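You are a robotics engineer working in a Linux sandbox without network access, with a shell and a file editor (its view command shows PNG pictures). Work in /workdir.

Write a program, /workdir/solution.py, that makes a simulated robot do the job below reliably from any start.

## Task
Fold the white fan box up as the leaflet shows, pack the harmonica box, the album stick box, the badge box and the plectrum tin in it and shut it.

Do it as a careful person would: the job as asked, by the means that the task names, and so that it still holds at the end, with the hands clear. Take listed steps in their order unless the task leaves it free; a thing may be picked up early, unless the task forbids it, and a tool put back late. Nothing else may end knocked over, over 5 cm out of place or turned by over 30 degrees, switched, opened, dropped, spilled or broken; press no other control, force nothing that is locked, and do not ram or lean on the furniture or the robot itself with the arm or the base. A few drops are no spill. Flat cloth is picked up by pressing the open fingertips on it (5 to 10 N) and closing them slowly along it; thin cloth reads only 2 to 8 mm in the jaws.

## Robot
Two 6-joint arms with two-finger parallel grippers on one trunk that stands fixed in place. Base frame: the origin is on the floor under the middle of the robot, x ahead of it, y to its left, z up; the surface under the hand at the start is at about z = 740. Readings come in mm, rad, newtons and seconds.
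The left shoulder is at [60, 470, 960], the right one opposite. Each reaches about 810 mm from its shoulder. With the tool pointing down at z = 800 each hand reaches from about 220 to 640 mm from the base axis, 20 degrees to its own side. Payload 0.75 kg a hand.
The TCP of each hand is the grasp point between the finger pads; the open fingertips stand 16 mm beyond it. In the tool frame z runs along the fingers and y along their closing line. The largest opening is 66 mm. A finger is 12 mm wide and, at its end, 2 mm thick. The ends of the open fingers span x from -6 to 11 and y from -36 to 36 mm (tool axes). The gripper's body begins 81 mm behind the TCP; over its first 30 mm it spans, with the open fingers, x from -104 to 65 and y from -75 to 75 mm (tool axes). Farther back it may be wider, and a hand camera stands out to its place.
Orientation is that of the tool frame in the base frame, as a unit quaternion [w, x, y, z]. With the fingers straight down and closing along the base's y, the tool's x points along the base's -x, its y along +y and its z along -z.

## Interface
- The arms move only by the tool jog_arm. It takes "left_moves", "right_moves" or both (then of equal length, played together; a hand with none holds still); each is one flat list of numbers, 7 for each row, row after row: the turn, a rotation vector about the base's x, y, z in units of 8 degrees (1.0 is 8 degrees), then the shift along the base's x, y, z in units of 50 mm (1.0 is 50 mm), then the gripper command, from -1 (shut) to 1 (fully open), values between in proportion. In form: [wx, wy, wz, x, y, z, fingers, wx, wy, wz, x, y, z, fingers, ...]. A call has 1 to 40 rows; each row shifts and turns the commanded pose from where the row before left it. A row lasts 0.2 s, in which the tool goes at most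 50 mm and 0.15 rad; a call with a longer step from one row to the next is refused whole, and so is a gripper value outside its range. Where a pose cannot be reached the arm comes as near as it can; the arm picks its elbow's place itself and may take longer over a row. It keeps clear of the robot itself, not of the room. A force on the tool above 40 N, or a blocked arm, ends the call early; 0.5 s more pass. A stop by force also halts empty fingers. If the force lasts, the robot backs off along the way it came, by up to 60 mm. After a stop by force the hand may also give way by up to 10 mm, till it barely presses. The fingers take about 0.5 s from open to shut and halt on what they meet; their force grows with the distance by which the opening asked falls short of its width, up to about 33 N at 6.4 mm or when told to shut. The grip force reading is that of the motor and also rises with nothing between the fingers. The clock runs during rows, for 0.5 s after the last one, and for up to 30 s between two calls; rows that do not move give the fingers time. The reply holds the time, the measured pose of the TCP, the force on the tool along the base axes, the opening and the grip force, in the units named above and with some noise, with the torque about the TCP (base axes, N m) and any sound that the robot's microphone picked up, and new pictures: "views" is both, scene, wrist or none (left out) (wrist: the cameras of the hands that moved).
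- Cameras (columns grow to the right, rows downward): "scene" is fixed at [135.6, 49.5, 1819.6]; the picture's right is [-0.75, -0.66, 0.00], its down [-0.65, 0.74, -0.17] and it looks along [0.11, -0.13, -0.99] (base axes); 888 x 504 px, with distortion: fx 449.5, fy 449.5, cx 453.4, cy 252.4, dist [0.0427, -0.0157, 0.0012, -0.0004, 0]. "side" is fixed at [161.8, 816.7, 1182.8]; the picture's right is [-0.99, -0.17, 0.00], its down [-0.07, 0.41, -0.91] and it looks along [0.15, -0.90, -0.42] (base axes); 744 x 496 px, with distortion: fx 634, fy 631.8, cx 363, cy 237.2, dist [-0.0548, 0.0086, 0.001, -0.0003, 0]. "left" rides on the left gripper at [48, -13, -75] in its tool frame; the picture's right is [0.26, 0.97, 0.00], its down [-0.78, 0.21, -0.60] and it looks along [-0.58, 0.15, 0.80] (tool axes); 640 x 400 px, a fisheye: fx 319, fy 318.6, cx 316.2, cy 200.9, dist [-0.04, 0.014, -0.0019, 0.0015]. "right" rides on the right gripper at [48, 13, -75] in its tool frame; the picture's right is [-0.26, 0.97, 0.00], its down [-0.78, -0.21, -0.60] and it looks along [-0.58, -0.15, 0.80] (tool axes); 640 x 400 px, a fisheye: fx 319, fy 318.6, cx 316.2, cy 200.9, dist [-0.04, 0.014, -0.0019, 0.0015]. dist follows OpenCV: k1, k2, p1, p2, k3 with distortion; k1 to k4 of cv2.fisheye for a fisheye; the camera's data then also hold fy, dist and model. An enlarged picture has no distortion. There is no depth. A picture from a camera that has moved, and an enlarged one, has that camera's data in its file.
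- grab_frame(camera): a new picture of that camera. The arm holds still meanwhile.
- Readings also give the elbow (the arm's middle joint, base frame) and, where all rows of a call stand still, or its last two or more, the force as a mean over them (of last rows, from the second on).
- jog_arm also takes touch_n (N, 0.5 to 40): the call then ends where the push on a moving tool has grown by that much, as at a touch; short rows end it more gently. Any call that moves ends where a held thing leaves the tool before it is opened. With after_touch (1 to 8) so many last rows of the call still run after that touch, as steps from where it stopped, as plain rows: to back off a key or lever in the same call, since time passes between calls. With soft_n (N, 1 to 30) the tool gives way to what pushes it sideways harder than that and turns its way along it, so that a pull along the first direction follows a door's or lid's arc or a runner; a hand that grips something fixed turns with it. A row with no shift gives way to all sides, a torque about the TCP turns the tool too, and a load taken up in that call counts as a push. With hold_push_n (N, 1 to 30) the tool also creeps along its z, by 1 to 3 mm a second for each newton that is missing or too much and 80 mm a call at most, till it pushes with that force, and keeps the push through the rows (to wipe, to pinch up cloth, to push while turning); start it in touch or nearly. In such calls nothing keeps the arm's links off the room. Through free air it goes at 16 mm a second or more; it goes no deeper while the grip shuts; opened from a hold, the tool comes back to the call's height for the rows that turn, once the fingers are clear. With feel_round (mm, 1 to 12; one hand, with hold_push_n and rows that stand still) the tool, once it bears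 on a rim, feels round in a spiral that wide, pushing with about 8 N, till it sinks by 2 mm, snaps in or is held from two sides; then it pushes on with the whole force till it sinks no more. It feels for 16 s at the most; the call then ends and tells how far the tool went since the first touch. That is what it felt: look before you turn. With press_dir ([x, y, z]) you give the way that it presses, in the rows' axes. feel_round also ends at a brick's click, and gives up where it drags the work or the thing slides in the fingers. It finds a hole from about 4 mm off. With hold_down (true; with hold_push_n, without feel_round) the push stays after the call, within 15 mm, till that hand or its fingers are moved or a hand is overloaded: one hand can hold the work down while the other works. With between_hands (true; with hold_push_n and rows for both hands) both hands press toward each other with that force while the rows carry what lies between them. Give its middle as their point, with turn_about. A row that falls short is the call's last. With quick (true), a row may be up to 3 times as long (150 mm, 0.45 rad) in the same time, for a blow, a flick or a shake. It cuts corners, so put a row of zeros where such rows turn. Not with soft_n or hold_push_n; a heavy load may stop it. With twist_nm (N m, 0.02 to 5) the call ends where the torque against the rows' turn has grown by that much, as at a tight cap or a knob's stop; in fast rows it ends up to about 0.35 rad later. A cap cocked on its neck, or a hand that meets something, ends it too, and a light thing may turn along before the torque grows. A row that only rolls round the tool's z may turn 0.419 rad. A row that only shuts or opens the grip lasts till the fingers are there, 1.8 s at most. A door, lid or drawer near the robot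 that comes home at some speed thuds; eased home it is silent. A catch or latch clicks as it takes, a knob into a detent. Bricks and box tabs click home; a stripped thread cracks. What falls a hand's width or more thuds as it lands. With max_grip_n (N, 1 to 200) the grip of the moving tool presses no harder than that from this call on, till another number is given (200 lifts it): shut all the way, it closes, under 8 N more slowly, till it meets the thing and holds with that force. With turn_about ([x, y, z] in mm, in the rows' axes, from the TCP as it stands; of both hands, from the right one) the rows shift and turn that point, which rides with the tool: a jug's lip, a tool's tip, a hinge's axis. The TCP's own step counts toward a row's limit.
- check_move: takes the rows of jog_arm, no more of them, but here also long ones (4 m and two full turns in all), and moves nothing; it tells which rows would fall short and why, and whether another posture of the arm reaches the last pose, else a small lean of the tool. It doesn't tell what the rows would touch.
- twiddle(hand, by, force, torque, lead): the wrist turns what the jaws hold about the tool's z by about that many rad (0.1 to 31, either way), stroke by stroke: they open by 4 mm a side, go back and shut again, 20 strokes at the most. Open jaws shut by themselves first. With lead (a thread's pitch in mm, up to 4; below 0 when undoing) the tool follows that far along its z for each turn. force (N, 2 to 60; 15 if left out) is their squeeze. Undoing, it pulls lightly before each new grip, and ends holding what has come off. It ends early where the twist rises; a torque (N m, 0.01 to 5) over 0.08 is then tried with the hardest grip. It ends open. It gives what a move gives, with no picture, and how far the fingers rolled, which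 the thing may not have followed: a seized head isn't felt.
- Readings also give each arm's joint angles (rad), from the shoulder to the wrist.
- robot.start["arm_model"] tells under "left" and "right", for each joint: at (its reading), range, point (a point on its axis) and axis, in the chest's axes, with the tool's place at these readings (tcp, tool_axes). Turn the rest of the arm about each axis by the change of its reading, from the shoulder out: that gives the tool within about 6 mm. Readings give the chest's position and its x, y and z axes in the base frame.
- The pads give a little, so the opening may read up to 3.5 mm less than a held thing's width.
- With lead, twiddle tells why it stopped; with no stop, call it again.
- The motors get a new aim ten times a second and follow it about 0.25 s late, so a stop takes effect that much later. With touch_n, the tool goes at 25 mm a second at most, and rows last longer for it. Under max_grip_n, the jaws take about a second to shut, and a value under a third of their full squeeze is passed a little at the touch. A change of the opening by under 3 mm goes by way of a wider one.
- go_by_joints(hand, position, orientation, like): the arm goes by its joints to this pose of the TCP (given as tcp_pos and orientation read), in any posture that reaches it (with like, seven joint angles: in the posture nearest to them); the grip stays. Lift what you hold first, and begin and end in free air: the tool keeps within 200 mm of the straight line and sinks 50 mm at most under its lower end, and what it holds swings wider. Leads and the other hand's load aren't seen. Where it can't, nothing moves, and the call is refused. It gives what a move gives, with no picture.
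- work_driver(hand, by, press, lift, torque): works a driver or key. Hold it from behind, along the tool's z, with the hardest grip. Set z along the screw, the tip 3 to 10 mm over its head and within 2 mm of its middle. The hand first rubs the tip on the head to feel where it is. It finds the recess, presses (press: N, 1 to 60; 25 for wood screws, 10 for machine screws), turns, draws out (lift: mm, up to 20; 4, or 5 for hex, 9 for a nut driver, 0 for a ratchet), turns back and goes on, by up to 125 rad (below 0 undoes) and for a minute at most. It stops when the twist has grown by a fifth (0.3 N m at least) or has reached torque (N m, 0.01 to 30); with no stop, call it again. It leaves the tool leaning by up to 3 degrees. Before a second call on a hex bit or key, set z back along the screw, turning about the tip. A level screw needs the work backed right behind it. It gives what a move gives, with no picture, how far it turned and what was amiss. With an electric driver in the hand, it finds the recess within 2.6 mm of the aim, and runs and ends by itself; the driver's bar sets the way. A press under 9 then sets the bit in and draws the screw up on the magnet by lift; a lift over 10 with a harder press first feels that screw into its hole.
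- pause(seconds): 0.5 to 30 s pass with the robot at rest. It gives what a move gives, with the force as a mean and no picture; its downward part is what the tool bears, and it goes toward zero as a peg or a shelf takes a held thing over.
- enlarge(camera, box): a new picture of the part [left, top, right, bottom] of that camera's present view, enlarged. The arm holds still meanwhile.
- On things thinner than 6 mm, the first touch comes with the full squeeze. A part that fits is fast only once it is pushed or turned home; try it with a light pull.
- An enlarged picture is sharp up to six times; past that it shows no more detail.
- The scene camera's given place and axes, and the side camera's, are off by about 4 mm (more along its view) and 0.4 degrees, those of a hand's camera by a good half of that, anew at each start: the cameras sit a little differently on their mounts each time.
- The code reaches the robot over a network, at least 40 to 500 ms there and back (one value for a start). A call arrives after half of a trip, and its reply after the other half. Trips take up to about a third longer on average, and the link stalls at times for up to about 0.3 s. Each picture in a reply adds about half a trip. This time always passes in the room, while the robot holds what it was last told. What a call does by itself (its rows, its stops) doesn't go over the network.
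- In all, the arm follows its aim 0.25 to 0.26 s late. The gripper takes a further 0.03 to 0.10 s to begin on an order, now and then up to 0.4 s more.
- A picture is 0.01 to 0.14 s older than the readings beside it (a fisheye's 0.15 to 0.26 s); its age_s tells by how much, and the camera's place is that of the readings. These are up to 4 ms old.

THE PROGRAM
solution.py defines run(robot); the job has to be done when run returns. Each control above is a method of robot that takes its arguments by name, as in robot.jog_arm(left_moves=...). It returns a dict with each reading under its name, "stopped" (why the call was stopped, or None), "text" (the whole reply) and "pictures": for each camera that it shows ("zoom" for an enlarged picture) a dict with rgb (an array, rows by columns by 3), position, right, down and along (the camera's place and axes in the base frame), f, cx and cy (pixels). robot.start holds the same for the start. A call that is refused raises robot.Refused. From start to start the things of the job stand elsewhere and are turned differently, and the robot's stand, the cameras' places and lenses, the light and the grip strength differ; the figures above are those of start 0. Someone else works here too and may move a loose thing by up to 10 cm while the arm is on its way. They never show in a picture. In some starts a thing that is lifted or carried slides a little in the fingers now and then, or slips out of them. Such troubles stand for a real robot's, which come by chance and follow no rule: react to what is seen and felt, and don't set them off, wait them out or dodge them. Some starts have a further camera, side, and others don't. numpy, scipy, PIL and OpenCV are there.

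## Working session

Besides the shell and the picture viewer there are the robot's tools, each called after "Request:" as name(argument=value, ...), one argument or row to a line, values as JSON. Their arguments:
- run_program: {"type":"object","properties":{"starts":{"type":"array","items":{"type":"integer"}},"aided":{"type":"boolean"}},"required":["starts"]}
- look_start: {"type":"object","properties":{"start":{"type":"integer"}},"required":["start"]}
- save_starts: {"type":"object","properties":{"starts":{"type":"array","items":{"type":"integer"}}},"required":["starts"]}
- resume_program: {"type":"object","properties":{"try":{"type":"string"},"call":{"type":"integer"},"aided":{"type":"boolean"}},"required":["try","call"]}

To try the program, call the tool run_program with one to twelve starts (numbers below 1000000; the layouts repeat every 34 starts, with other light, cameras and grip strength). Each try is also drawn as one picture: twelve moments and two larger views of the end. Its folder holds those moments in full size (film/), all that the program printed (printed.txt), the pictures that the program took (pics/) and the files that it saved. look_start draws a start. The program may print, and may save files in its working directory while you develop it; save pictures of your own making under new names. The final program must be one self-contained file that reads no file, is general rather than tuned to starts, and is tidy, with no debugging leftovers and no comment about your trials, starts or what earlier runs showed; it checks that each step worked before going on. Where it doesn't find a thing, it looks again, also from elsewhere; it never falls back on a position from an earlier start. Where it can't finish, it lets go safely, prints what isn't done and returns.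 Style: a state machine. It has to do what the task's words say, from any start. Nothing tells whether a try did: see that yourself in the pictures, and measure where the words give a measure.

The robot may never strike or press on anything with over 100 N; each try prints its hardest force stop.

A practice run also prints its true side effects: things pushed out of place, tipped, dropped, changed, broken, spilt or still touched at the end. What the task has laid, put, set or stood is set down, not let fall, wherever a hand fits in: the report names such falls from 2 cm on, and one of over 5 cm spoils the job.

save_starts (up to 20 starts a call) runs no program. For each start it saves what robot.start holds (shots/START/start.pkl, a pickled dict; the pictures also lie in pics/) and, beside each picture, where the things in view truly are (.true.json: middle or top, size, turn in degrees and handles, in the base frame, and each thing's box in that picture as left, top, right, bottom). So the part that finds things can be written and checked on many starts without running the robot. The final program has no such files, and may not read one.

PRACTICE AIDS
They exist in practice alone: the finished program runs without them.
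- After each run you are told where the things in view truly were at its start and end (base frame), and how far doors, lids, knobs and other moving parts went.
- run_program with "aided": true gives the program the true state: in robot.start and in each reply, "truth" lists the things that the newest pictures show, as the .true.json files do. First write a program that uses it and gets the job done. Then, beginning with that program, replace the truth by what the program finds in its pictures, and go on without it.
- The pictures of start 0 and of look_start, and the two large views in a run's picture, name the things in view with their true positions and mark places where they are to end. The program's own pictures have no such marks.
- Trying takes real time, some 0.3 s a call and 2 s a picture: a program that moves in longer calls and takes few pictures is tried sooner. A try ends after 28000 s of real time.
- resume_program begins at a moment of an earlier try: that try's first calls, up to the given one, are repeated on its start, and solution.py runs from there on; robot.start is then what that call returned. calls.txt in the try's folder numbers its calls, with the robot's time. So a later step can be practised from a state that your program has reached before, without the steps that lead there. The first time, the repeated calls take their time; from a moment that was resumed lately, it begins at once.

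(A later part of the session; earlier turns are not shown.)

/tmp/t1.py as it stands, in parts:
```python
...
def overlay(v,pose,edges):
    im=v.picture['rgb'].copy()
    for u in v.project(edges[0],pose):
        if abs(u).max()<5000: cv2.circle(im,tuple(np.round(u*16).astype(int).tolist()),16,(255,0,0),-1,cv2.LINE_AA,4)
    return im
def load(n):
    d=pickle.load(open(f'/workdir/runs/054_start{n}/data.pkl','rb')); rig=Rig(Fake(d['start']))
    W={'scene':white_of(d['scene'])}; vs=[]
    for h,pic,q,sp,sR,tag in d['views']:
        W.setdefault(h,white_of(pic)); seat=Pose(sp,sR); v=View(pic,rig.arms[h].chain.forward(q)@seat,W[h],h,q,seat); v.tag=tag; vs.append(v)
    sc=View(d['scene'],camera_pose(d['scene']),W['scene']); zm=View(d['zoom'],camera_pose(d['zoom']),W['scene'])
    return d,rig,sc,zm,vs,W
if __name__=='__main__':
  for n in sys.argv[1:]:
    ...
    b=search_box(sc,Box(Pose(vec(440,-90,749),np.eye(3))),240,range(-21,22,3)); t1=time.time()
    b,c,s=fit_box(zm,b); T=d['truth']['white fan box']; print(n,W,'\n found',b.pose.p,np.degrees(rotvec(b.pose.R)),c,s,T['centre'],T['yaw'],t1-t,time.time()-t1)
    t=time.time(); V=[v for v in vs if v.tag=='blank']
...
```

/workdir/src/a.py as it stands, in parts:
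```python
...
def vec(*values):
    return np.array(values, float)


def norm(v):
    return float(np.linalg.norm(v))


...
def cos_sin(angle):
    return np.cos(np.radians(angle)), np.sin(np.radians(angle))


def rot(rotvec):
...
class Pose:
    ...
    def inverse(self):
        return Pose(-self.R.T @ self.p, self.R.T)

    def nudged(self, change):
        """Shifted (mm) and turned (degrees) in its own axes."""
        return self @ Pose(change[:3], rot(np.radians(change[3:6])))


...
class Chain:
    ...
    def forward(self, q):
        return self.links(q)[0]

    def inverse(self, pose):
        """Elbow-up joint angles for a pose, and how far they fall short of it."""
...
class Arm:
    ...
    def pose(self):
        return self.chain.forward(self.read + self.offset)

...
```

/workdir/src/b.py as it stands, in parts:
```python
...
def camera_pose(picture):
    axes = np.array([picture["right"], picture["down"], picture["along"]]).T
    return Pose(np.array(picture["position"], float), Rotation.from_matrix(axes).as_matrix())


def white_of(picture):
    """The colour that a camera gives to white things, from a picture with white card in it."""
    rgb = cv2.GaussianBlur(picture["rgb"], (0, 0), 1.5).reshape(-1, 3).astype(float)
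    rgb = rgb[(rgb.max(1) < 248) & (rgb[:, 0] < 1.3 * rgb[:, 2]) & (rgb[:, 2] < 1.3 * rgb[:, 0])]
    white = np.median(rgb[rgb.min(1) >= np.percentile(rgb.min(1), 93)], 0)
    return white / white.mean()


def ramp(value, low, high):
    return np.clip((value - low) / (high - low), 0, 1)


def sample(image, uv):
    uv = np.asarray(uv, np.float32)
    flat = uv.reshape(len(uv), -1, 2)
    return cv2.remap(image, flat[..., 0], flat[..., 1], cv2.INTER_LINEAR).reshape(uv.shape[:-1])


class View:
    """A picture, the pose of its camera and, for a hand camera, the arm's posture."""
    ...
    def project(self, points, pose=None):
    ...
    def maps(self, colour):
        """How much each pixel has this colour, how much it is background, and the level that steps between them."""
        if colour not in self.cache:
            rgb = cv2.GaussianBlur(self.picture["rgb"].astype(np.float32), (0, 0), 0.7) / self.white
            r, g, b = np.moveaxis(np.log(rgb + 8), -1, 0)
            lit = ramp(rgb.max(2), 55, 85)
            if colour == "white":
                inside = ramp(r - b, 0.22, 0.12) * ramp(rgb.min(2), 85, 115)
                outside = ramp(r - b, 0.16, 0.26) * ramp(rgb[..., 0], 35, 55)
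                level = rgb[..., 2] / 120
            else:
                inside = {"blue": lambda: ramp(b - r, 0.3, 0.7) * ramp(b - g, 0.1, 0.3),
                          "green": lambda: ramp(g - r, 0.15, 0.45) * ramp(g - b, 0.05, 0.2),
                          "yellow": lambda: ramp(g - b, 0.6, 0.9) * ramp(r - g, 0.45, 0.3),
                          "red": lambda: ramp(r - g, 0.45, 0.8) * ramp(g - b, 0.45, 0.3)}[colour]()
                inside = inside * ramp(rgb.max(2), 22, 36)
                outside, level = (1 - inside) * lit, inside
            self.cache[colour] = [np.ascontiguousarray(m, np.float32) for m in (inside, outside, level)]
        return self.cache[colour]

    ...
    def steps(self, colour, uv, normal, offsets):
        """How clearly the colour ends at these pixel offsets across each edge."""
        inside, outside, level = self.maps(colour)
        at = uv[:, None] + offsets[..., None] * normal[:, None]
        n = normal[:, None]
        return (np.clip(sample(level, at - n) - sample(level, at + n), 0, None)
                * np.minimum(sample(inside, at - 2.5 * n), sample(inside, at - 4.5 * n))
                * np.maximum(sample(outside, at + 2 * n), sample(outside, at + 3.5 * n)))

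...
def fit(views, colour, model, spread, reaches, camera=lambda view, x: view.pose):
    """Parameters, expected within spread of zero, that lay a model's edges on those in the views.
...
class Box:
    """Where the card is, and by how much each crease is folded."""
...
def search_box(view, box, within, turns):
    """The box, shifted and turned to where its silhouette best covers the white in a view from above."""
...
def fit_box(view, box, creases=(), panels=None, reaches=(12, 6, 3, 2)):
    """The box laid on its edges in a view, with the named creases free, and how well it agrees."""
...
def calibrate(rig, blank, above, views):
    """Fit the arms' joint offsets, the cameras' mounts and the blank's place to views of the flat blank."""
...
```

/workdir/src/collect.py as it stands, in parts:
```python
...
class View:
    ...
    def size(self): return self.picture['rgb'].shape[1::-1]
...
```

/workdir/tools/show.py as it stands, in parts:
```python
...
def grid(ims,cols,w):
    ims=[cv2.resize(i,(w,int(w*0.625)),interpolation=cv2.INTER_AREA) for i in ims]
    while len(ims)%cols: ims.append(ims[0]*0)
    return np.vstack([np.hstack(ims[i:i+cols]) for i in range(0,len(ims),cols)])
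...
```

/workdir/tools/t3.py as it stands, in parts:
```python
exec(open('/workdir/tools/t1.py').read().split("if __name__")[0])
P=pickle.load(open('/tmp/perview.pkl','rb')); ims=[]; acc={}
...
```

View /tmp/s.png

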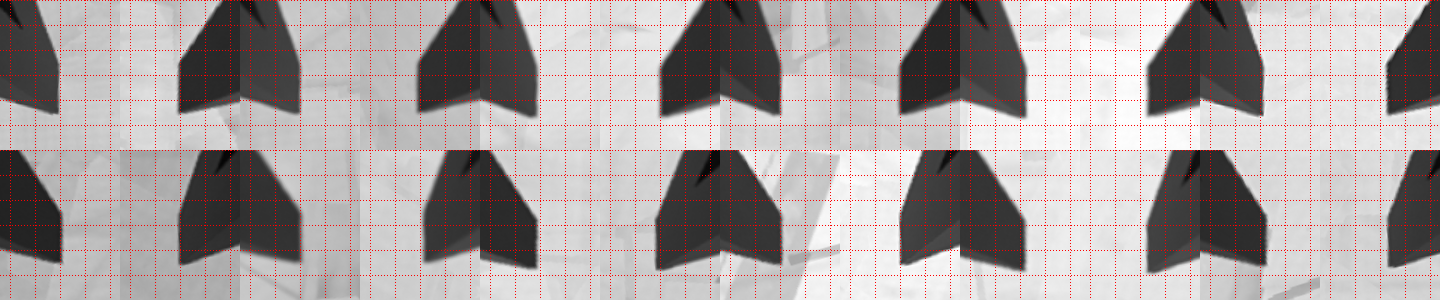

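```bash
cd /workdir; cat >> src/b.py <<'E'


# ---------------------------------------------------------------- the things to pack

@dataclass(eq=False)
class Thing:
    name: str
    colour: str
    size: tuple             # along its x, y and z; the jaws close along its y
    round: bool = False

    def edges(self, pose, eye):
        """Its coloured outline as seen from eye, and the same points in its own frame."""
        half, sight = vec(*self.size) / 2, pose.inverse()(eye)
        if self.round:
            outward = np.array([[*cos_sin(a), 0] for a in range(0, 360, 8)])
            points, along = outward * half + Z * half, np.cross(Z, outward)
        else:
            rows = []
            for k, (i, j) in enumerate(((1, 2), (2, 0), (0, 1))):
                for a, b in ((1, 1), (1, -1), (-1, 1), (-1, -1)):
                    first, second = a * sight[i] > half[i], b * sight[j] > half[j]
                    if first != second:
                        u, v, w = a * np.eye(3)[i], b * np.eye(3)[j], np.eye(3)[k]
                        rows += [((u + v) * half + t * w, w, v if first else u)
                                 for t in np.arange(2 - half[k], half[k] - 1, 3)]
            points, along, outward = np.swapaxes(rows, 0, 1)
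        return (pose(points), along @ pose.R.T, outward @ pose.R.T), points

    def footprint(self, pose):
        x, y = self.size[0] / 2, self.size[1] / 2
        rim = ([(x * c, y * n) for c, n in map(cos_sin, range(0, 360, 30))] if self.round
               else [(a * x, b * y) for a in (-1, -0.5, 0, 0.5, 1) for b in (-1, 1)])
        return pose(np.insert(np.array(rim, float), 2, 0, 1))


def search_thing(view, thing, around, within):
    """A thing's rough pose on the level of around, from the patch of its colour that is nearest its size."""
    step, (length, width, height) = 1.5, thing.size
    corner = around[:2] - within
    ground = view.ground(thing.colour, corner, (2 * np.asarray(within) / step).astype(int), step, around[2] + height)
    mask = cv2.morphologyEx((ground > 0).astype(np.uint8), cv2.MORPH_CLOSE, np.ones((5, 5), np.uint8))
    mask = cv2.morphologyEx(mask, cv2.MORPH_OPEN, np.ones((7, 7), np.uint8))
    best = 0.75, None
    for contour in cv2.findContours(mask, cv2.RETR_EXTERNAL, cv2.CHAIN_APPROX_SIMPLE)[0]:
        a, b, c, _ = cv2.boxPoints(cv2.minAreaRect(contour))[:, ::-1] * step + corner
        short, long = sorted((b - a, c - b), key=norm)
        error = abs(np.log(norm(long) / (length + 2))) + abs(np.log(norm(short) / (width + 3)))
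        if error < best[0]:
            best = error, Pose(vec(*(a + c) / 2, around[2] + height / 2), rot(Z * np.arctan2(long[1], long[0])))
    return best[1]


def fit_thing(views, thing, pose, spread=(10, 10, 3, 10, 10, 10), reaches=(9, 5, 3, 2)):
    """A thing's pose laid on its outline in the views, and how well it agrees."""
    def model(x, eye):
        edges, points = thing.edges(pose.nudged(x), eye)
        return edges, lambda x: pose.nudged(x)(points)

    x, count, share = fit(views, thing.colour, model, vec(*spread), reaches)
    return pose.nudged(x), count, share


HARMONICA = Thing("harmonica box", "blue", (104, 32, 22))
ALBUM = Thing("album stick box", "yellow", (70, 30, 18))
BADGES = Thing("badge box", "green", (44, 44, 18))
TIN = Thing("plectrum tin", "red", (49, 49, 18), round=True)
THINGS = (HARMONICA, ALBUM, BADGES, TIN)
E
cat > tools/t4.py <<'E'
exec(open('/workdir/tools/t1.py').read().split("if __name__")[0])
sys.path.append('/workdir/tools'); from show import grid
ims=[]
def desc(p,b,T,t):
    B=Pose(vec(*T['white fan box']['centre'][:2],749),np.eye(3)); rel=p.p-b.pose.p-(vec(*T[t.name]['centre'])-B.p)
    yaw=np.degrees(np.arctan2(p.R[1,0],p.R[0,0])); k=360 if t.round else 90 if t is BADGES else 180
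    return f"{rel} yaw {0 if t.round else (yaw-T[t.name]['yaw']+k/2)%k-k/2:.1f} tilt {np.degrees(p.R[:2,2])}"
for n in (0,5,8,15,22,28):
    d,rig,sc,zm,vs,W=load(n); T=d['truth']
    b=search_box(sc,Box(Pose(vec(440,-90,749),np.eye(3))),240,range(-21,22,3)); b,c,s=fit_box(zm,b)
    b,s=calibrate(rig,b,zm,[v for v in vs if v.tag=='blank']); sc.pose=rig.scene_fix@sc.pose
    for t in THINGS:
        p=search_thing(sc,t,b.pose.p+Y*60,vec(260,520))
        if p is None: print(n,t.name,'NOT FOUND'); continue
        p1,c1,s1=fit_thing([sc],t,p,(10,10,1,2,2,10))
        v=[v for v in vs if v.tag==t.name][0]; a=rig.arms[v.hand]; v.pose=a.chain.forward(v.joints+a.offset)@v.seat.nudged(a.mount)
        q=search_thing(v,t,p1.p*[1,1,0]+Z*749,vec(110,110))
        p2,c2,s2=fit_thing([v],t,q or p1)
        print(n,t.name[:5],T[t.name]['tilt'],'| scene',desc(p1,b,T,t),c1,round(s1,2),'| hand',q is not None,desc(p2,b,T,t),c2,round(s2,2))
        im=overlay(v,v.pose,t.edges(p2,v.pose.p)[0]); ims.append(im)
cv2.imwrite('/tmp/s.png',grid(ims,4,480)[:,:,::-1])
E
python3 tools/t4.py
```

```text
0 harmonica box NOT FOUND
0 album 0 | scene [-0.88  0.71 -0.09] yaw -0.7 tilt [-0.23  0.73] 70 0.95 | hand True [-0.63  0.22 -2.43] yaw -0.6 tilt [2.92 2.06] 57 1.0
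0 badge 0 | scene [-1.17 -0.62 -0.03] yaw -5.5 tilt [-0.25 -0.41] 48 0.73 | hand True [-1.   -0.11 -4.37] yaw -0.2 tilt [-0.74  1.06] 44 1.0
0 plectrum tin NOT FOUND
5 harmo 0 | scene [-1.74 -2.67 -0.08] yaw 0.4 tilt [ 0.16 -0.96] 55 0.54 | hand True [-3.49  0.17 -1.04] yaw 0.8 tilt [ 4.24 -1.61] 64 0.81
5 album 0 | scene [ 1.76 -0.79 -0.01] yaw 1.3 tilt [-1.7  -0.14] 69 0.93 | hand True [ 3.02 -0.6  -2.22] yaw 1.4 tilt [-5.12  0.48] 73 0.99
5 badge 0 | scene [ 3.85 -0.21 -0.04] yaw 3.0 tilt [-0.71 -0.07] 52 0.79 | hand True [ 2.71 -0.4  -3.99] yaw 1.3 tilt [1.3  4.49] 66 1.0
5 plectrum tin NOT FOUND
8 harmo 17 | scene [ 2.32 -3.48  1.81] yaw 2.3 tilt [ 0.26 -3.26] 83 0.81 | hand True [ 0.57 -0.85  4.21] yaw 0.6 tilt [ 1.24 -3.43] 79 0.87
8 album 0 | scene [ 1.19 -0.42 -0.08] yaw 0.1 tilt [-0.22 -0.54] 72 0.97 | hand True [-0.58  0.1  -0.5 ] yaw -0.3 tilt [2.12 2.62] 66 1.0
8 badge 0 | scene [ 1.15 -0.71 -0.06] yaw 2.2 tilt [ 0.54 -0.2 ] 57 0.86 | hand True [ 0.82 -0.72 -2.21] yaw 0.2 tilt [1.41 2.93] 52 0.98
8 plectrum tin NOT FOUND
15 harmo 0 | scene [ 7.72  4.62 -0.  ] yaw 12.3 tilt [ 0.19 -0.19] 37 0.36 | hand True [ 4.95 -2.44 -2.24] yaw -0.6 tilt [1.37 0.5 ] 77 1.0
15 album 0 | scene [-2.87  2.27 -0.09] yaw 1.6 tilt [-1.26 -0.05] 68 0.92 | hand True [-3.5   3.59 -1.59] yaw -1.2 tilt [2.87 3.31] 57 1.0
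15 badge 0 | scene [-1.58 -0.56 -0.03] yaw -2.7 tilt [0.42 0.26] 58 0.88 | hand True [-2.45 -0.43 -3.42] yaw -0.7 tilt [0.04 1.94] 66 1.0
15 plectrum tin NOT FOUND
22 harmonica box NOT FOUND
22 album 13 | scene [2.69 5.26 0.98] yaw -2.3 tilt [-0.08 -0.4 ] 54 0.73 | hand True [ 4.07 -1.34 -1.49] yaw 1.0 tilt [ -0.47 -13.88] 74 1.0
22 badge 0 | scene [ 4.92 -1.03 -0.03] yaw 2.5 tilt [ 0.31 -0.19] 55 0.83 | hand True [ 4.93 -0.33 -3.17] yaw 0.1 tilt [-2.07  0.98] 66 1.0
22 plectrum tin NOT FOUND
28 harmo 0 | scene [ 1.95  2.31 -0.06] yaw -1.1 tilt [-0.25  1.55] 61 0.6 | hand True [ 1.05  0.02 -1.96] yaw -0.2 tilt [0.66 1.94] 69 1.0
28 album 25 | scene [-1.73  1.67  3.03] yaw -0.7 tilt [ 0.26 -1.04] 73 0.99 | hand True [-0.4   0.5   9.11] yaw -0.4 tilt [5.35 3.57] 62 0.84
28 badge 0 | scene [ 0.41  0.83 -0.05] yaw -2.9 tilt [0.32 0.66] 58 0.88 | hand True [-0.01  1.54 -2.87] yaw -0.2 tilt [0.79 2.94] 44 0.96
28 plectrum tin NOT FOUND
```

View /tmp/s.png

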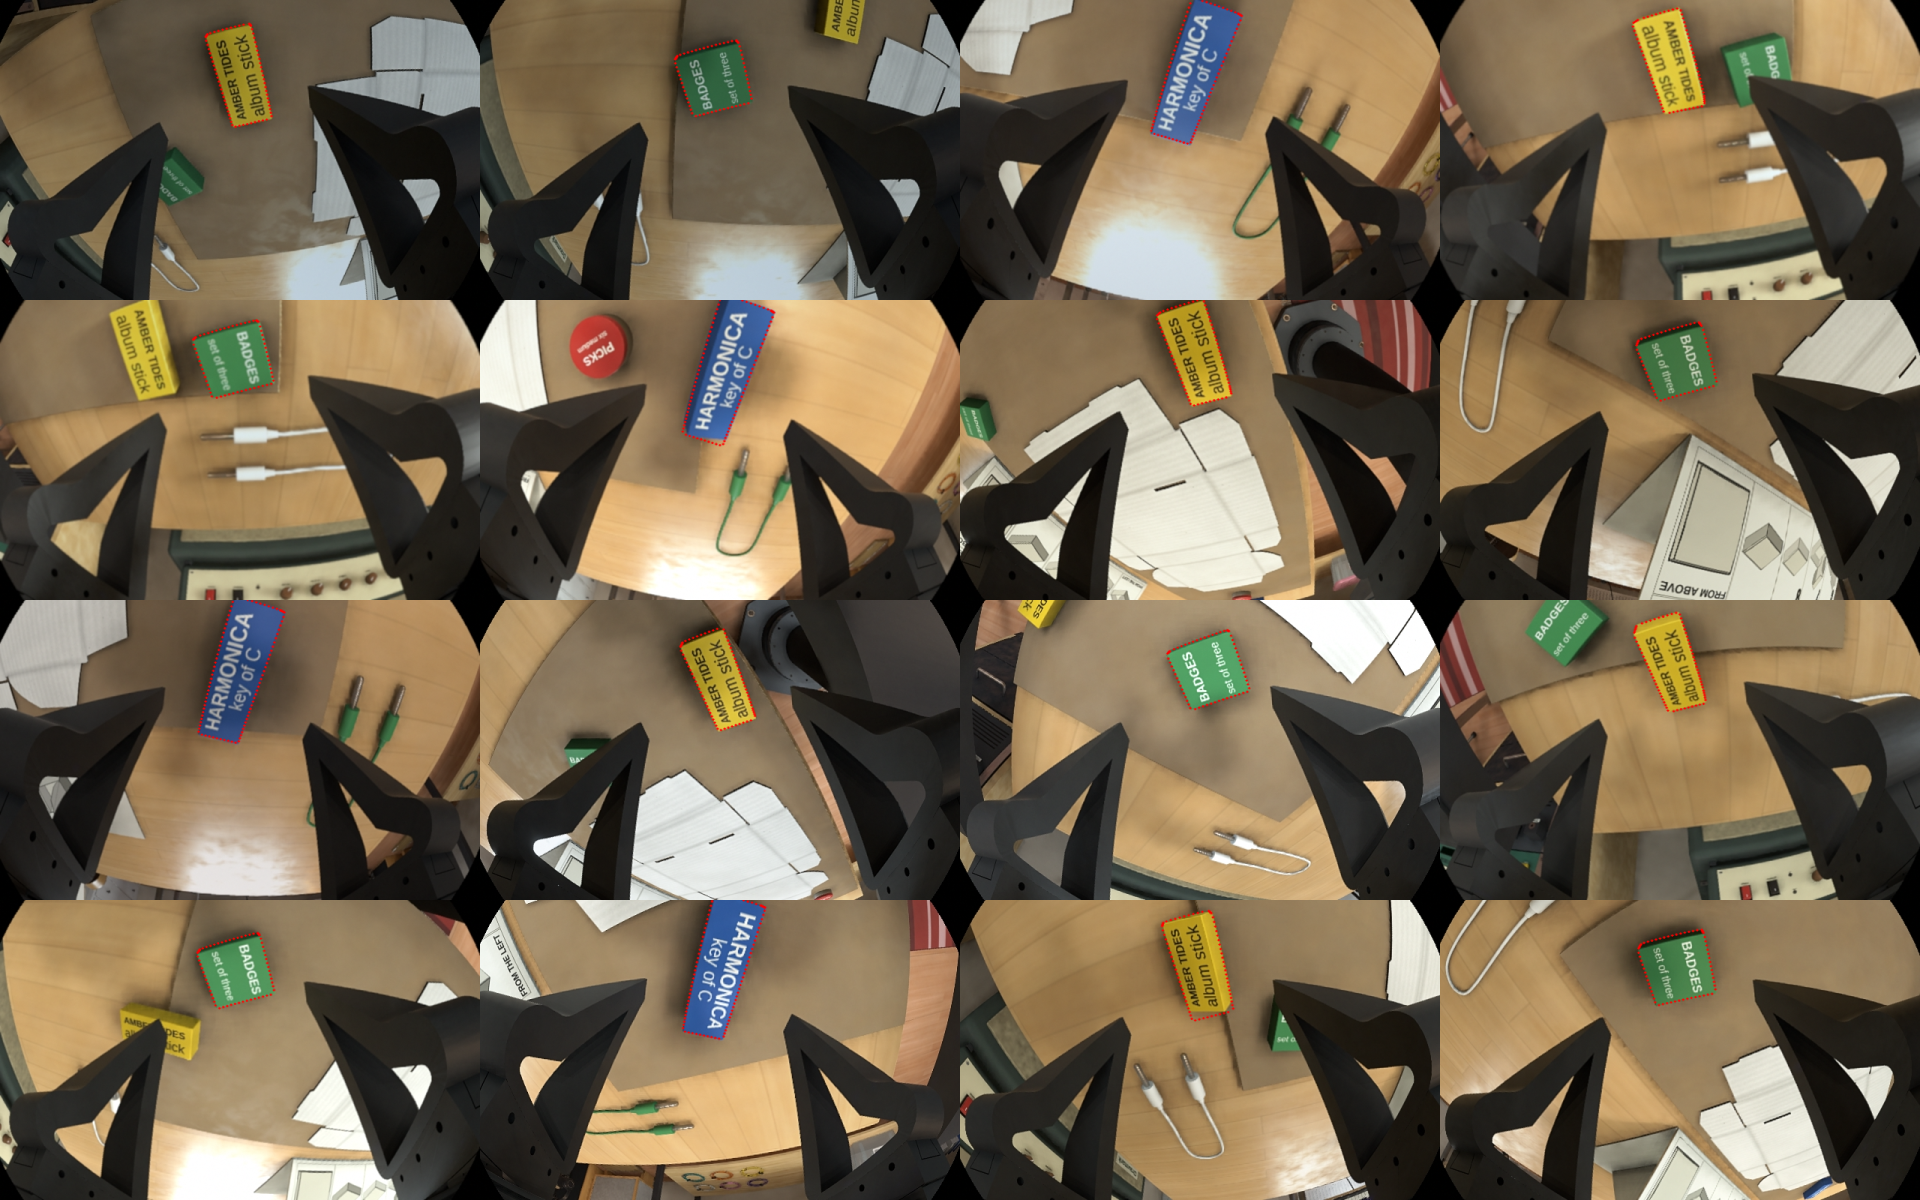

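```bash
cd /workdir; cat > /tmp/t5.py <<'E'
exec(open('/workdir/tools/t1.py').read().split("if __name__")[0])
rows=[]
for n in (0,5,8,15,22,28):
    d,rig,sc,zm,vs,W=load(n); T=d['truth']; r=[]
    for t in (HARMONICA,TIN):
      for v in (sc,[v for v in vs if v.tag==t.name][0]):
        u=v.project(vec(*T[t.name]['centre'])).astype(int); k=30 if v is sc else 120; u=np.maximum(u,k)
        rgb=v.picture['rgb'][u[1]-k:u[1]+k,u[0]-k:u[0]+k]; m=v.maps(t.colour)[0][u[1]-k:u[1]+k,u[0]-k:u[0]+k]
        r+=[cv2.resize(rgb,(160,160)),cv2.resize((np.dstack([m]*3)*255).astype(np.uint8),(160,160))]
        if t is TIN: print(n,np.median(rgb[m>.3],0) if (m>.3).any() else None)
    rows.append(np.hstack(r))
cv2.imwrite('/tmp/s.png',np.vstack(rows)[:,:,::-1])
E
python3 /tmp/t5.py
```

```text
0 [196. 100.  84.]
0 [152.  46.  39.]
5 [237. 107.  87.]
5 [158.  53.  45.]
8 [205.  84.  69.]
8 [173.  61.  51.]
15 [251. 118. 102.]
15 [171.  63.  54.]
22 [227.  86.  71.]
22 [189.  67.  57.]
28 [187.  95.  79.]
28 [180.  65.  56.]
```

View /tmp/s.png

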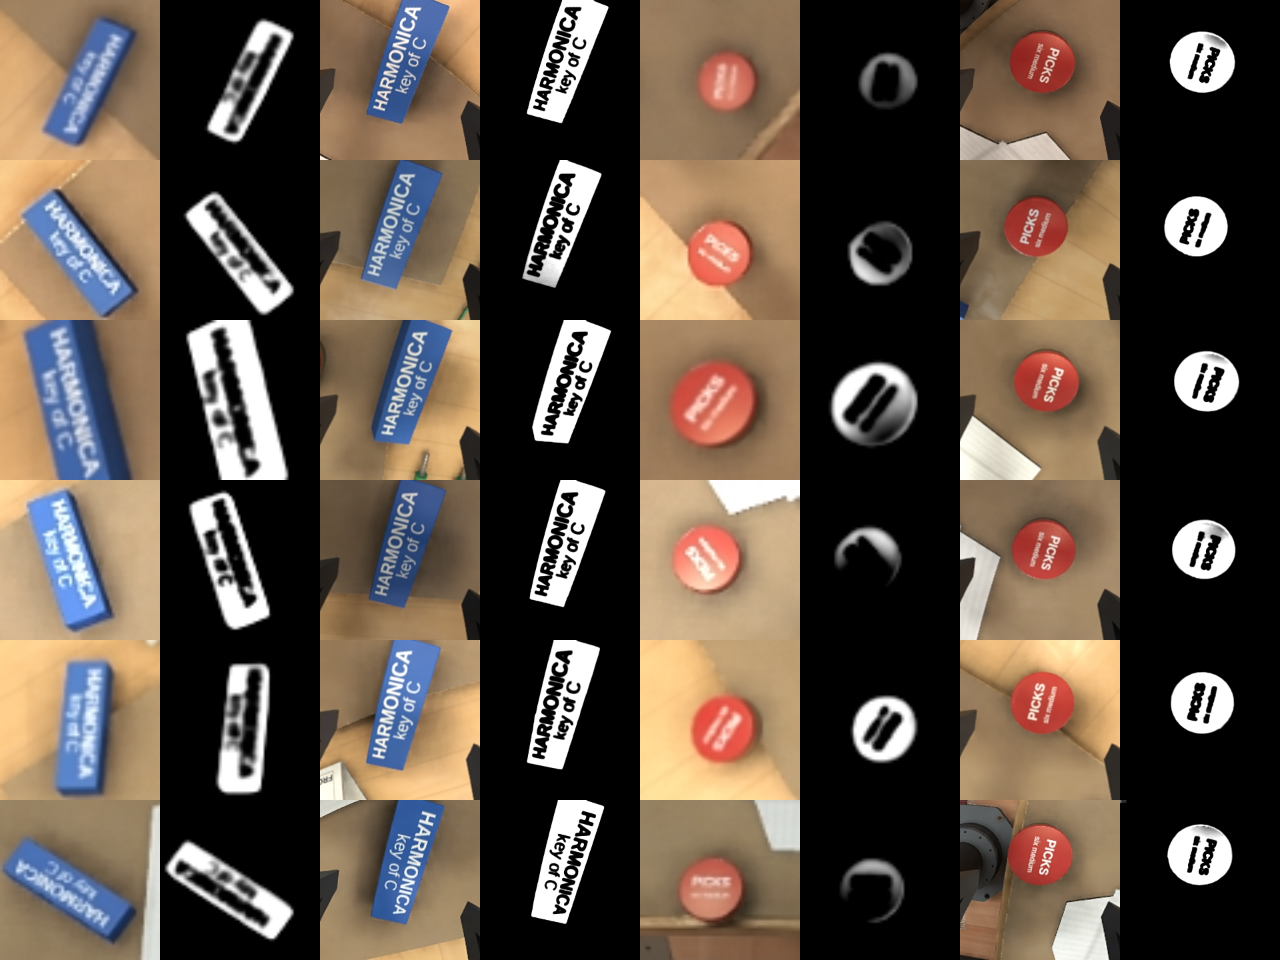

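```bash
cd /workdir; python3 - <<'E'
s=open('src/b.py').read()
s=s.replace('ramp(b - r, 0.3, 0.7) * ramp(b - g, 0.1, 0.3)','ramp(b - r, 0.1, 0.5) * ramp(b - g, 0, 0.2)')
s=s.replace('ramp(g - r, 0.15, 0.45) * ramp(g - b, 0.05, 0.2)','ramp(g - r, 0.05, 0.35) * ramp(g - b, 0.03, 0.15)')
s=s.replace('ramp(g - b, 0.6, 0.9) * ramp(r - g, 0.45, 0.3)','ramp(g - b - (r - g), 0.35, 0.7) * ramp(r - g, -0.15, -0.05)')
s=s.replace('ramp(r - g, 0.45, 0.8) * ramp(g - b, 0.45, 0.3)','ramp(r - g - 0.6 * (g - b), 0.15, 0.4)')
s=s.replace('''    mask = cv2.morphologyEx(mask, cv2.MORPH_OPEN, np.ones((7, 7), np.uint8))
''','''    cv2.drawContours(mask, cv2.findContours(mask, cv2.RETR_EXTERNAL, cv2.CHAIN_APPROX_SIMPLE)[0], -1, 1, -1)
    mask = cv2.morphologyEx(mask, cv2.MORPH_OPEN, np.ones((3, 3), np.uint8))
''')
s=s.replace('(ground > 0).astype(np.uint8), cv2.MORPH_CLOSE, np.ones((5, 5), np.uint8))','(ground > 0.2).astype(np.uint8), cv2.MORPH_CLOSE, np.ones((7, 7), np.uint8))')
s=s.replace("half, sight = vec(*self.size) / 2, pose","half, sight = vec(*self.size) / 2 - 0.2, pose")
s=s.replace("* np.minimum(sample(inside, at - 2.5 * n), sample(inside, at - 4.5 * n))","* np.minimum(sample(inside, at - 2 * n), sample(inside, at - 3.5 * n))")
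open('src/b.py','w').write(s)
E
python3 tools/t4.py
```

```text
0 harmo 0 | scene [ 4.43 -1.96 -0.17] yaw -0.8 tilt [-1.39 -0.25] 98 0.96 | hand True [ 2.41 -0.81 -0.04] yaw -0.5 tilt [-0.51 -1.48] 80 1.0
0 album 0 | scene [-0.5   0.48 -0.02] yaw -0.6 tilt [0.19 0.35] 74 1.0 | hand True [-1.28  0.37 -0.58] yaw -0.6 tilt [1.72 2.67] 57 1.0
0 badge 0 | scene [-0.86 -0.02 -0.04] yaw 1.7 tilt [-0.17 -0.48] 62 0.94 | hand True [-1.69 -0.2  -1.72] yaw -0.4 tilt [-0.75  1.44] 45 1.0
0 plect 0 | scene [ 4.28 -1.1   0.09] yaw 0.0 tilt [-0.36 -0.44] 45 1.0 | hand True [1.92 0.12 1.61] yaw 0.0 tilt [-3.32  1.67] 45 1.0
5 harmo 0 | scene [-3.05 -0.47 -0.14] yaw 0.8 tilt [-0.03 -2.5 ] 100 0.98 | hand True [-4.11  0.5  -0.66] yaw 0.4 tilt [1.53 0.17] 86 1.0
5 album 0 | scene [ 2.62 -0.24  0.04] yaw 1.9 tilt [0.7  0.18] 65 0.88 | hand True [ 2.59 -0.14 -0.15] yaw 1.1 tilt [0.87 0.58] 73 0.99
5 badge 0 | scene [ 3.31  1.33 -0.05] yaw 2.5 tilt [-0.17  0.09] 66 1.0 | hand True [ 2.81  0.56 -1.04] yaw 1.1 tilt [1.71 3.38] 66 1.0
5 plect 0 | scene [-3.79 -4.18  0.07] yaw 0.0 tilt [-0.19 -0.67] 45 1.0 | hand True [-4.93 -1.73  0.97] yaw 0.0 tilt [-4.1   0.04] 45 1.0
8 harmo 17 | scene [ 0.92 -3.46  1.8 ] yaw 1.5 tilt [ 1.11 -1.47] 97 0.95 | hand True [ 0.24 -0.81  6.58] yaw 1.1 tilt [ 3.15 -3.58] 75 0.83
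8 album 0 | scene [ 1.2  -0.38  0.03] yaw -0.2 tilt [ 1.1  -0.38] 74 1.0 | hand True [-0.67 -0.32  2.45] yaw -0.6 tilt [-1.31  5.48] 63 1.0
8 badge 0 | scene [ 0.22 -0.42 -0.05] yaw -0.4 tilt [ 0.53 -0.44] 65 0.98 | hand True [ 0.26 -1.15  0.48] yaw 0.1 tilt [0.8  2.95] 54 1.0
8 plect 0 | scene [-1.18 -3.57  0.08] yaw 0.0 tilt [-0.81 -0.49] 32 0.71 | hand True [ 0.1  -0.02  2.47] yaw 0.0 tilt [-3.77  2.09] 45 1.0
15 harmo 0 | scene [ 5.63 -2.59 -0.07] yaw -0.2 tilt [ 1.07 -0.72] 100 0.98 | hand True [ 4.53 -2.14  0.43] yaw -0.5 tilt [ 1.97 -1.41] 76 1.0
15 album 0 | scene [-1.5   1.77 -0.02] yaw -1.2 tilt [-0.11 -0.31] 74 1.0 | hand True [-3.45  2.97  0.82] yaw -1.3 tilt [-0.25  4.47] 58 1.0
15 badge 0 | scene [-1.96  0.26 -0.01] yaw -0.8 tilt [-0.05 -0.32] 65 0.98 | hand True [-2.85  0.16 -0.66] yaw -0.8 tilt [0.9  1.57] 66 1.0
15 plect 0 | scene [ 6.61 -1.88  0.04] yaw 0.0 tilt [-0.44 -0.34] 33 0.73 | hand True [ 3.58 -0.75  1.56] yaw 0.0 tilt [-4.36 -0.55] 45 1.0
22 harmo 0 | scene [-1.76 -1.25 -0.14] yaw 1.9 tilt [ 0.09 -2.77] 99 0.97 | hand True [-2.62  0.18 -0.85] yaw 0.8 tilt [ 2.86 -0.82] 88 1.0
22 album 13 | scene [ 3.57 -1.69  1.03] yaw -2.3 tilt [ 0.49 -0.75] 59 0.8 | hand True [ 4.11 -0.74  0.29] yaw 1.1 tilt [ -1.93 -13.83] 74 1.0
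22 badge 0 | scene [ 4.16 -0.17 -0.01] yaw 0.2 tilt [-0.08 -0.56] 66 1.0 | hand True [ 4.11 -0.53 -0.26] yaw -0.1 tilt [-0.77  1.98] 66 1.0
22 plect 14 | scene [-4.87 -1.75  3.05] yaw 0.0 tilt [-0.85  0.06] 45 1.0 | hand True [-3.72  0.76  1.7 ] yaw 0.0 tilt [-3.23  7.87] 45 1.0
28 harmo 0 | scene [ 2.2   0.58 -0.06] yaw -0.7 tilt [1.22 1.19] 101 0.99 | hand True [ 0.64 -0.24  0.26] yaw -0.3 tilt [2.41 1.48] 70 1.0
28 album 25 | scene [-1.85  1.95  3.06] yaw 0.0 tilt [-0.01 -1.33] 74 1.0 | hand True [-0.51  0.28  9.07] yaw -1.9 tilt [11.78  1.79] 57 0.77
28 badge 0 | scene [-0.13  1.25 -0.02] yaw -0.6 tilt [ 0.08 -0.22] 66 1.0 | hand True [ 0.02  1.72 -1.82] yaw -0.7 tilt [-3.04 -2.91] 51 1.0
28 plect 0 | scene [ 2.38 -0.48  0.07] yaw 0.0 tilt [-0.53 -0.62] 40 0.89 | hand True [ 0.8  -0.41  1.67] yaw 0.0 tilt [-0.67  3.9 ] 42 1.0
```

```bash
cd /workdir; for f in e13 e14 e15 e16 e19 e23 e24 e25; do echo "# $f"; cat dev/$f.py; done; sed -n 95,160p dev/lib2.py | cut -c1-220
```

```text
# e13
def run(robot):
    b=Bot(robot,DQ0,MEM); b.grab('scene'); j=Job(b); h='right'
    def attempt(sx,yt,lean,N,top,key):
        d=-sx*X; R=rv(np.cross(d,Z)*np.radians(lean))@tool(90,yt); e=A(sx*139.4,-40,5*abs(R[2,0]))
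        b.go(h,j.w(e+d*12+Z*14,R,66,d),j.w(e+d*12+Z*3,R,66,d,v=6),j.w(e+d*12+Z*3,R,66,d,-3*Z),j.w(e+d*12+Z*10,R,66,d),j.w(e-d*8+Z*12,R,66,d),j.w(e-d*8+Z*6,R,66,d,v=25),learn=.7)
        b.go(h,j.w(e-d*8,R,66,d,v=5),j.w(e-d*8,R,66,d,-8*Z),j.w(e-d*8,R,66,d,4*d-8*Z),j.w(e+d,R,66,d,4*d-8*Z,4),j.w(e+d,R,66,d,d*10-8*Z)); p0=j.loc(h,d)
        way=[j.w(p0,R,66,d,d*N)]
        for a in np.linspace(0,top,int(top/4)+1)[1:]:
            c,n=cs(a); way.append(j.w(p0+51*(d*(1-c)+Z*n)+d,R,66,d,N*d+Z*2,4))
        b.go(h,*way,views='scene'); j.see(); a=b.truth[key]['now']; j.show(h,f'sx {sx} yt {yt} lean {lean} N {N} z0 {p0[2]-e[2]:.1f} -> {a}',d)
        p=j.loc(h,d); b.go(h,j.w(p,R,66,d),j.w(A(sx*146,-40,p[2]),R,66,d,v=6))
    for sx,key in((-1,'left side'),(1,'right side')):
        b.go(h,j.up(h,70),j.w((sx*148,-40,70),tool(90,14),66,-sx*X))
        for yt,lean,N in((14,10,7),(14,14,7),(14,18,7),(14,14,5),(14,14,9),(0,14,7),(25,14,7)):
            attempt(sx,yt,lean,N if sx<0 else N-2,16,key)
    b.save()
# e14
def run(robot):
    b=Bot(robot,DQ0,MEM); b.grab('scene'); j=Job(b); h='right'; j.show=lambda *a: None
    def attempt(sx,yt,lean,yaw,key):
        d=-sx*X; R=j.poker(d,tool(90,yt),lean,yaw); e=A(sx*139.4,-40,0)
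        b.go(h,j.w(e-d*7+Z*15,R,66,d))
        p0=j.touch(h,e,d,R,10); b.go(h,*j.arc(p0,d,R,51,[7],10,2.3),j.w(p0+Z*2,R,66,d,5*d,v=3),j.w(p0+Z*2-d*5,R,66,d,v=3),views='scene'); j.see(); a0=b.truth[key]['now']
        p0=j.touch(h,e,d,R,5); b.go(h,*j.arc(p0,d,R,51,[12],3.5,2.3,4),views='scene'); a=b.truth[key]['now']; p=j.loc(h,d)
        print(f'[{b.n}] sx {sx} yt {yt} lean {lean} yaw {yaw}: rest {a0} -> {a}',p-p0,b.F(h),j.c)
        b.go(h,j.w(p+Z*3,R,66,d),j.w(e-d*9+Z*15,R,66,d),j.w(e+d*12+Z*16,R,66,d),j.w(e+d*12+Z*3,R,66,d,v=6),j.w(e+d*12+Z*3,R,66,d,-3*Z),j.w(e+d*12+Z*15,R,66,d))
    for sx,key in((1,'right side'),(-1,'left side')):
        if sx<0: b.go(h,j.up(h,70)); j.slide('left',(0,35,0),tool(-70,35),(18,0,0))
        b.move(left=[W(F=-32*Z+sx*4*X)],right=[j.up(h,70),j.w((sx*148,-40,70),tool(90,14),66,-sx*X)])
        for yt,lean,yaw in((12,14,0),(12,14,10),(12,8,0),(12,8,10),(12,19,0),(3,14,0),(12,19,6)):
            attempt(sx,yt,lean,yaw,key)
    b.save()
# e15
def run(robot):
    b=Bot(robot,DQ0,MEM); b.grab('scene'); j=Job(b)
    b.go('left',W(F=NO),j.w((0,35,16),tool(-90,42),50),j.w((0,35,16),tool(-90,42),30)); j.hold('left',(0,35,0),tool(-90,42),28,z=10,o=30); j.see('held')
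    j.front(); j.roll()
    b.save()
# e16
def run(robot):
    b=Bot(robot,DQ0,MEM); b.grab('scene'); j=Job(b)
    h='right'; d=Y; R=j.poker(d,tool(0,10)); x=4
    for y,z,f in((-169,38,4),(-158,46,3),(-140,46,3),(-120,46,3),(-100,45,3),(-85,44,3),(-71,43,3)):
        j.step(h,f'front {y}',j.w((x,y,z),R,66,d,f*d+1.5*Z,8),by=d)
        if y in(-140,-100,-71): b.zoom('side',j.P(0,-60,40),110)
    j.step(h,'free',j.w((x,-100,35),R,66,d),j.w((x,-125,35),R,66,d),j.w((x,-135,110),R,66,d),by=d); b.zoom('side',j.P(0,-60,40),110); b.zoom('scene',j.P(0,-30,40),130)
    b.save()
# e19
def run(robot):
    b=Bot(robot,DQ0,MEM); b.grab('scene'); j=s=Job(b); h='right'; d=Y; x=5
    at=lambda y,z,f=3,l=14,u=0,v=8: s.w((x,y,z),s.poker(d,tool(0,10),l),66,d,f*d+u*Z,v)
    s.step(h,'bend',at(-167,44,4,11,1),at(-158,54,5,6),by=d)
    for y,z,l in((-142,63,2),(-120,67,0),(-100,63,0)): s.step(h,'bend',at(y,z,4,l,-1),by=d)
    s.step(h,'back',at(-120,63,0,2,v=14),at(-150,52,0,10,v=14),at(-175,36,0,20,v=14),at(-165,20,0,24,v=14),at(-145,5,0,24,v=14),by=d)
    s.step(h,'corner',at(-138,1,0,24,-3),at(-114,1,5,24,-2,5),by=d)
    for a in(20,45,70,86):
        c,n=cs(a); s.step(h,'front',at(-71-42*c-1.5*n,1+42*n,2.5*n,24-a/9,2.5*c),by=d)
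    b.zoom('side',s.P(0,-60,40),90)
    s.step(h,'free',at(-100,30,0),at(-135,25,0),at(-165,35,0,v=30),at(-185,46,0,v=30),by=d)
    j.see('before roll')
    j.roll(); b.zoom('scene',j.P(0,-30,40),130)
    b.save()
# e23
def run(robot):
    b=Bot(robot,DQ0,MEM); b.grab('scene'); j=s=Job2(b)
    s.grip_front(); s.see(); s.tuck(1); s.tuck(-1); s.see('ears'); b.zoom('side',s.P(0,40,30),130)
    s.back(); s.free_front(); s.see('flap done'); b.zoom('side',s.P(0,100,50),220)
    s.hold('right',(0,140,0),tool(90,40),28,z=120); s.see('lid held'); b.zoom('side',s.P(0,100,50),220)
    s.wing(1); s.wing(-1); b.zoom('side',s.P(0,100,50),220)
    s.step('right','lid free',W(F=NO),s.w((0,140,60),tool(90,40),50,v=10),s.w((0,0,150),tool(90,30),50)); b.zoom('side',s.P(0,100,50),220)
    b.save()
# e24
def run(robot):
    b=Bot(robot,DQ0,MEM); b.grab('scene'); j=s=Job2(b)
    b.go('left',s.w((-60,200,120),tool(-90,30),66))
    s.grip_front(); s.see('held'); s.handle(); s.see('handle done'); s.flap(); s.free_front(); s.see('flap done'); b.zoom('side',s.P(0,100,50),220)
    s.shut()
    b.save()
# e25
def shut(s):
    b=s.b; h='left'; R0=tool(0,0); Rr=tool(90,45); Rg=tool(0,45); G=A(-48,-67.5,28); out=-Rg[:,2]
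    def at(y,z,lean=45,o=0,v=16,F=NO):
        R=rv(-X*np.radians(lean))@R0; return s.w((0,y,z),R,o,Y,F,v)
    def arc(a,r,**k): c,n=cs(a); return at(72+r*c+3*n,r*n-3*c,**k)
    def lid(e,lean,r=56,o=64,**k): c,n=cs(e); return at(72-r*c+3*n,52.5+r*n+3*c,lean,o,**k)
    tip=lambda y,z,v=8: s.w(A(0,y,z)+5.5*Rr[:,0],Rr,50,v=v)
    def fl(e,a,r=27,v=10): c,n=cs(e); C,N=cs(a); return tip(72-133*c+r*C+1.5*N,52.5+133*n+r*N-1.5*C,v)
    b.move(left=[at(320,150,v=30),at(305,30,v=25)],right=[s.up('right',90),s.w(G+Z*60,Rg,36),s.w(G,Rg,36,v=15)],learn=.7)
    s.step('right','grip',*[s.w(G,Rg,o) for o in(26,18,12,6,3)],s.w(G,Rg,3,F=-6*Z),rest=2); s.see(); b.zoom('side',s.P(0,30,80),160)
    s.step(h,'lid up',at(300,8,v=8),at(255,8,v=10),arc(14,172),*[arc(a,r) for a,r in((30,172),(45,172),(60,170),(75,165),(88,160))],by=Y); b.zoom('side',s.P(0,30,80),160)
    s.step(h,'lid 55',lid(85,46,100,0),lid(75,46,85,20),lid(65,46,72,40),lid(55,46,62,60),by=Y); b.zoom('side',s.P(0,30,80),160)
    s.step(h,'lid 27',lid(45,45,v=6),lid(35,40,v=6),lid(27,36,v=4),by=Y); b.zoom('side',s.P(0,30,80),160)
    s.step('right','let go',s.w(G,Rg,3),*[s.w(G,Rg,o) for o in(8,14,22)],s.w(G+Z*32,Rg,22,v=8),s.w(G+A(-10,-70,40),Rg,22,v=15),tip(-135,110,20)); b.zoom('side',s.P(0,30,80),160)
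    s.step('right','flap',fl(27,170),fl(27,195),fl(27,220),fl(27,240),fl(27,258)); b.zoom('side',s.P(0,0,60),140)
    for e,l,y,z in((20,31,-56,72),(12,26,-58,62)):
        b.move(left=[lid(e,l,v=3)],right=[tip(y,z)],views='scene'); b.state(f'lid {e}'); s.show(h,'',Y); s.show('right','')
    b.go('right',tip(-90,75),views='scene'); b.state('right off'); b.zoom('side',s.P(0,0,60),140)
    s.step(h,'down',lid(6,22,v=3,o=61),lid(0,20,v=3,o=59),lid(0,20,o=59,F=-8*Z),by=Y); b.zoom('side',s.P(0,0,60),140)
    s.step(h,'off',lid(0,20,o=59),at(22,62,20,66,v=4),at(24,100,20,66,v=10),at(100,160,20,66),by=Y); b.zoom('side',s.P(0,0,60),140)
def run(robot):
    b=Bot(robot,DQ0,MEM); b.grab('scene'); s=Job2(b)
    shut(s)
    print(b.truth['lid'],b.truth['lid flap'])
    b.save()
    def anchor(s,h,p,R):
        a=s.a[h]; q,e=a.kin.ik(p,R,a.q,60); a.F=np.zeros(3); a.c=np.zeros(6); u=a.step(q,a.F); p1,R1=a.kin.fk(u)
        r=s.r.go_by_joints(hand=h,position=[float(x) for x in p1-TIP*R1[:,2]],orientation=R2q(R1),like=[float(x) for x in np.insert(u,2,0)])
        a.p,a.R,a.q,a.u=p,R,q,u; s.done(r)
    def rows(s,h,way,v,w):
        a=s.a[h]; p,R,g,F,q=a.p,a.R,a.g,a.F,a.q; out=[]
        for x in way:
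            p1,R1,g1,F1,vv=[o if x[k] is None else x[k] for k,o in(('p',p),('R',R),('g',g),('F',F),('v',v))]
            d=logR(R1@R.T); n=max(1,int(np.ceil(max(np.linalg.norm(p1-p)/vv,np.linalg.norm(d)/w,np.linalg.norm(F1-F)/8)-1e-6)))
            if x['free']:
                q1,e=a.kin.ik(p1,R1,q)
                if e>2: print('  IK',h,p1-s.O,round(e,1),q1)
                T=[a.kin.fk(q+(q1-q)*t) for t in np.linspace(0,1,9)]
                n=int(np.ceil(max(8*max(max(np.linalg.norm(u[0]-w_[0])/vv,np.linalg.norm(logR(u[1]@w_[1].T))/w) for u,w_ in zip(T,T[1:])),abs(q1-q).max()/.2,1)))
                for t in np.arange(1,n+1)/n: out.append((*a.kin.fk(q+(q1-q)*t),g+(g1-g)*t,F+(F1-F)*t,q+(q1-q)*t,None))
                q=q1; n=0
            for i in range(1,n+1):
                t=i/n; pp,RR=p+(p1-p)*t,rv(d*t)@R; q,e=a.kin.ik(pp,RR,q)
                if e>2 and i==n: print('  IK',h,pp-s.O,round(e,1),q)
                out.append((pp,RR,g+(g1-g)*t,F+(F1-F)*t,q,x['firm']))
            p,R,g,F=p1,R1,g1,F1
        return out
    def move(s,left=None,right=None,v=33,w=.115,rest=0,views=None,learn=0,**kw):
        P={h:s.rows(h,x,v,w) for h,x in(('left',left),('right',right)) if x}
        n=max(len(x) for x in P.values())+rest
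        for h in P: P[h]+= [P[h][-1]]*(n-len(P[h]))
        for i in range(0,n,40):
            args={}
            for h in P:
                a=s.a[h]; p,R=a.kin.fk(a.u); m=[]
                for a.p,a.R,a.g,a.F,q,firm in P[h][i:i+40]:
                    a.u=a.step(q,a.F,firm); p1,R1=a.kin.fk(a.u)
                    m+=[*(logR(R1@R.T)/np.radians(8)),*((p1-TIP*R1[:,2]-p+TIP*R[:,2])/50),a.g]; p,R=p1,R1
                args[h+'_moves']=[float(x) for x in m]
                m=np.reshape(m,(-1,7))
                if np.linalg.norm(m[:,:3],axis=1).max()>1.07 or np.linalg.norm(m[:,3:6],axis=1).max()>.995: args['quick']=True
            if views and i+40>=n: args['views']=views
            r=s.r.jog_arm(**args,**kw); s.done(r)
            if r['stopped']:
                print('  STOP',r['stopped'])
                for h in P: s.sync(h)
                break
        if learn:
            for h in P: s.a[h].c+=learn*(s.q(h)-s.a[h].q)
        return r
    def go(s,h,*way,**kw): return s.move(**{h:list(way)},**kw)
    def by(s,h,d,g=None,F=None,**kw): return s.go(h,W(s.a[h].p+np.asarray(d,float),None,g,F),**kw)
    def show(s,h,tag='',f=0):
        p,R=s.pose(h)
        print(f'[{s.n}] {tag} {h[0]} tip',p+f*R[:,1]-s.O,'err',p-s.a[h].p,'F',s.F(h),'w',s.last[h+'_gripper_width'],'t',s.last['time_s'])
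    def grab(s,c):
        r=s.r.grab_frame(camera=c); s.done(r); return r['pictures'][c]
    def zoom(s,c,P,half):
        cam=s.cams[c]
        R=np.array([cam['right'],cam['down'],cam['along']]); p=R@(np.asarray(P)-cam['position'])
        u,v=p[0]/p[2]*cam['f']+cam['cx'],p[1]/p[2]*cam['f']+cam['cy']; k=half/p[2]*cam['f']; H,W=cam['shape']
        r=s.r.enlarge(camera=c,box=[int(max(0,u-k*W/H)),int(max(0,v-k)),int(min(W,u+k*W/H)),int(min(H,v+k))]); s.done(r); return r['pictures']['zoom']
    def state(s,tag=''):
        b=s.truth['white fan box']
        print(f'[{s.n}] {tag} box',np.array(b['centre'])-s.O,b['yaw'],b.get('tilt'),{''.join(w[0] for w in k.split()):int(t['now']) for k,t in s.truth.items() if 'now' in t and abs(t['now'])>=1})
    def save(s): pickle.dump(s.log,open('log.pkl','wb'))
DQ0={'right':[-1.09,.62,-.95,1.3,2.34,-2.52],'left':[-1.01,-.33,.5,2.67,.22,.17]}
CAMS0={'scene': {'position': [135.6, 49.5, 1819.6], 'right': [-0.7502, -0.6612, 0.0], 'down': [-0.6518, 0.7395, -0.1682], 'along': [0.1112, -0.1262, -0.9857], 'f': 449.5, 'cx': 453.4, 'cy': 252.4, 'shape': (504, 888)}, '
AM0={'left': {'at': [0.98943, 0.68452, 0.0, 0.8985, 0.00209, 1.58406, 0.98402], 'range': [[-3.05433, 3.05433], [-1.81514, 1.22173], [0.0, 0.0], [0.03491, 3.10669], [-3.05433, 3.05433], [-1.8326, 2.19911], [-3.05433, 3.05
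def boxf(b):
    t=b.truth['white fan box']; c=A(*t['centre'][:2],749); R=rv([0,0,np.radians(t['yaw'])]); return lambda *p: c+R@A(*p)
```

```bash
cd /workdir; cat > /tmp/t6.py <<'E'
exec(open('/workdir/tools/t1.py').read().split("if __name__")[0])
import json,glob
ims=[]
for i in range(34):
    S=pickle.load(open(f'shots/{i}/start.pkl','rb')); c=S['pictures']['scene']; v=View(c,camera_pose(c),white_of(c))
    b=search_box(v,Box(Pose(vec(440,-90,749),np.eye(3))),240,range(-21,22,3)); b,n,s=fit_box(v,b)
    g=np.stack(np.meshgrid(np.arange(330,-260,-3.),np.arange(690,-570,-3.),indexing='ij'),-1); g=np.concatenate([g,g[...,:1]*0],-1)
    uv=v.project(b.pose(g)).astype(np.float32); im=cv2.remap(c['rgb'],uv[...,0],uv[...,1],cv2.INTER_LINEAR)
    f=lambda x,y:(int((690-y)/3),int((330-x)/3)); cv2.rectangle(im,f(150,459),f(-180,-341),(255,0,0),1)
    cv2.putText(im,f'{i} {b.pose.p[0]:.0f},{b.pose.p[1]:.0f} {s:.2f}',(3,14),0,.5,(0,255,255),2); ims.append(im)
ims.append(ims[0]*0)
cv2.imwrite('/tmp/s.png',np.vstack([np.hstack(ims[i:i+5]) for i in range(0,35,5)])[:,:,::-1])
E
python3 /tmp/t6.py
```

```text
(no output)
```

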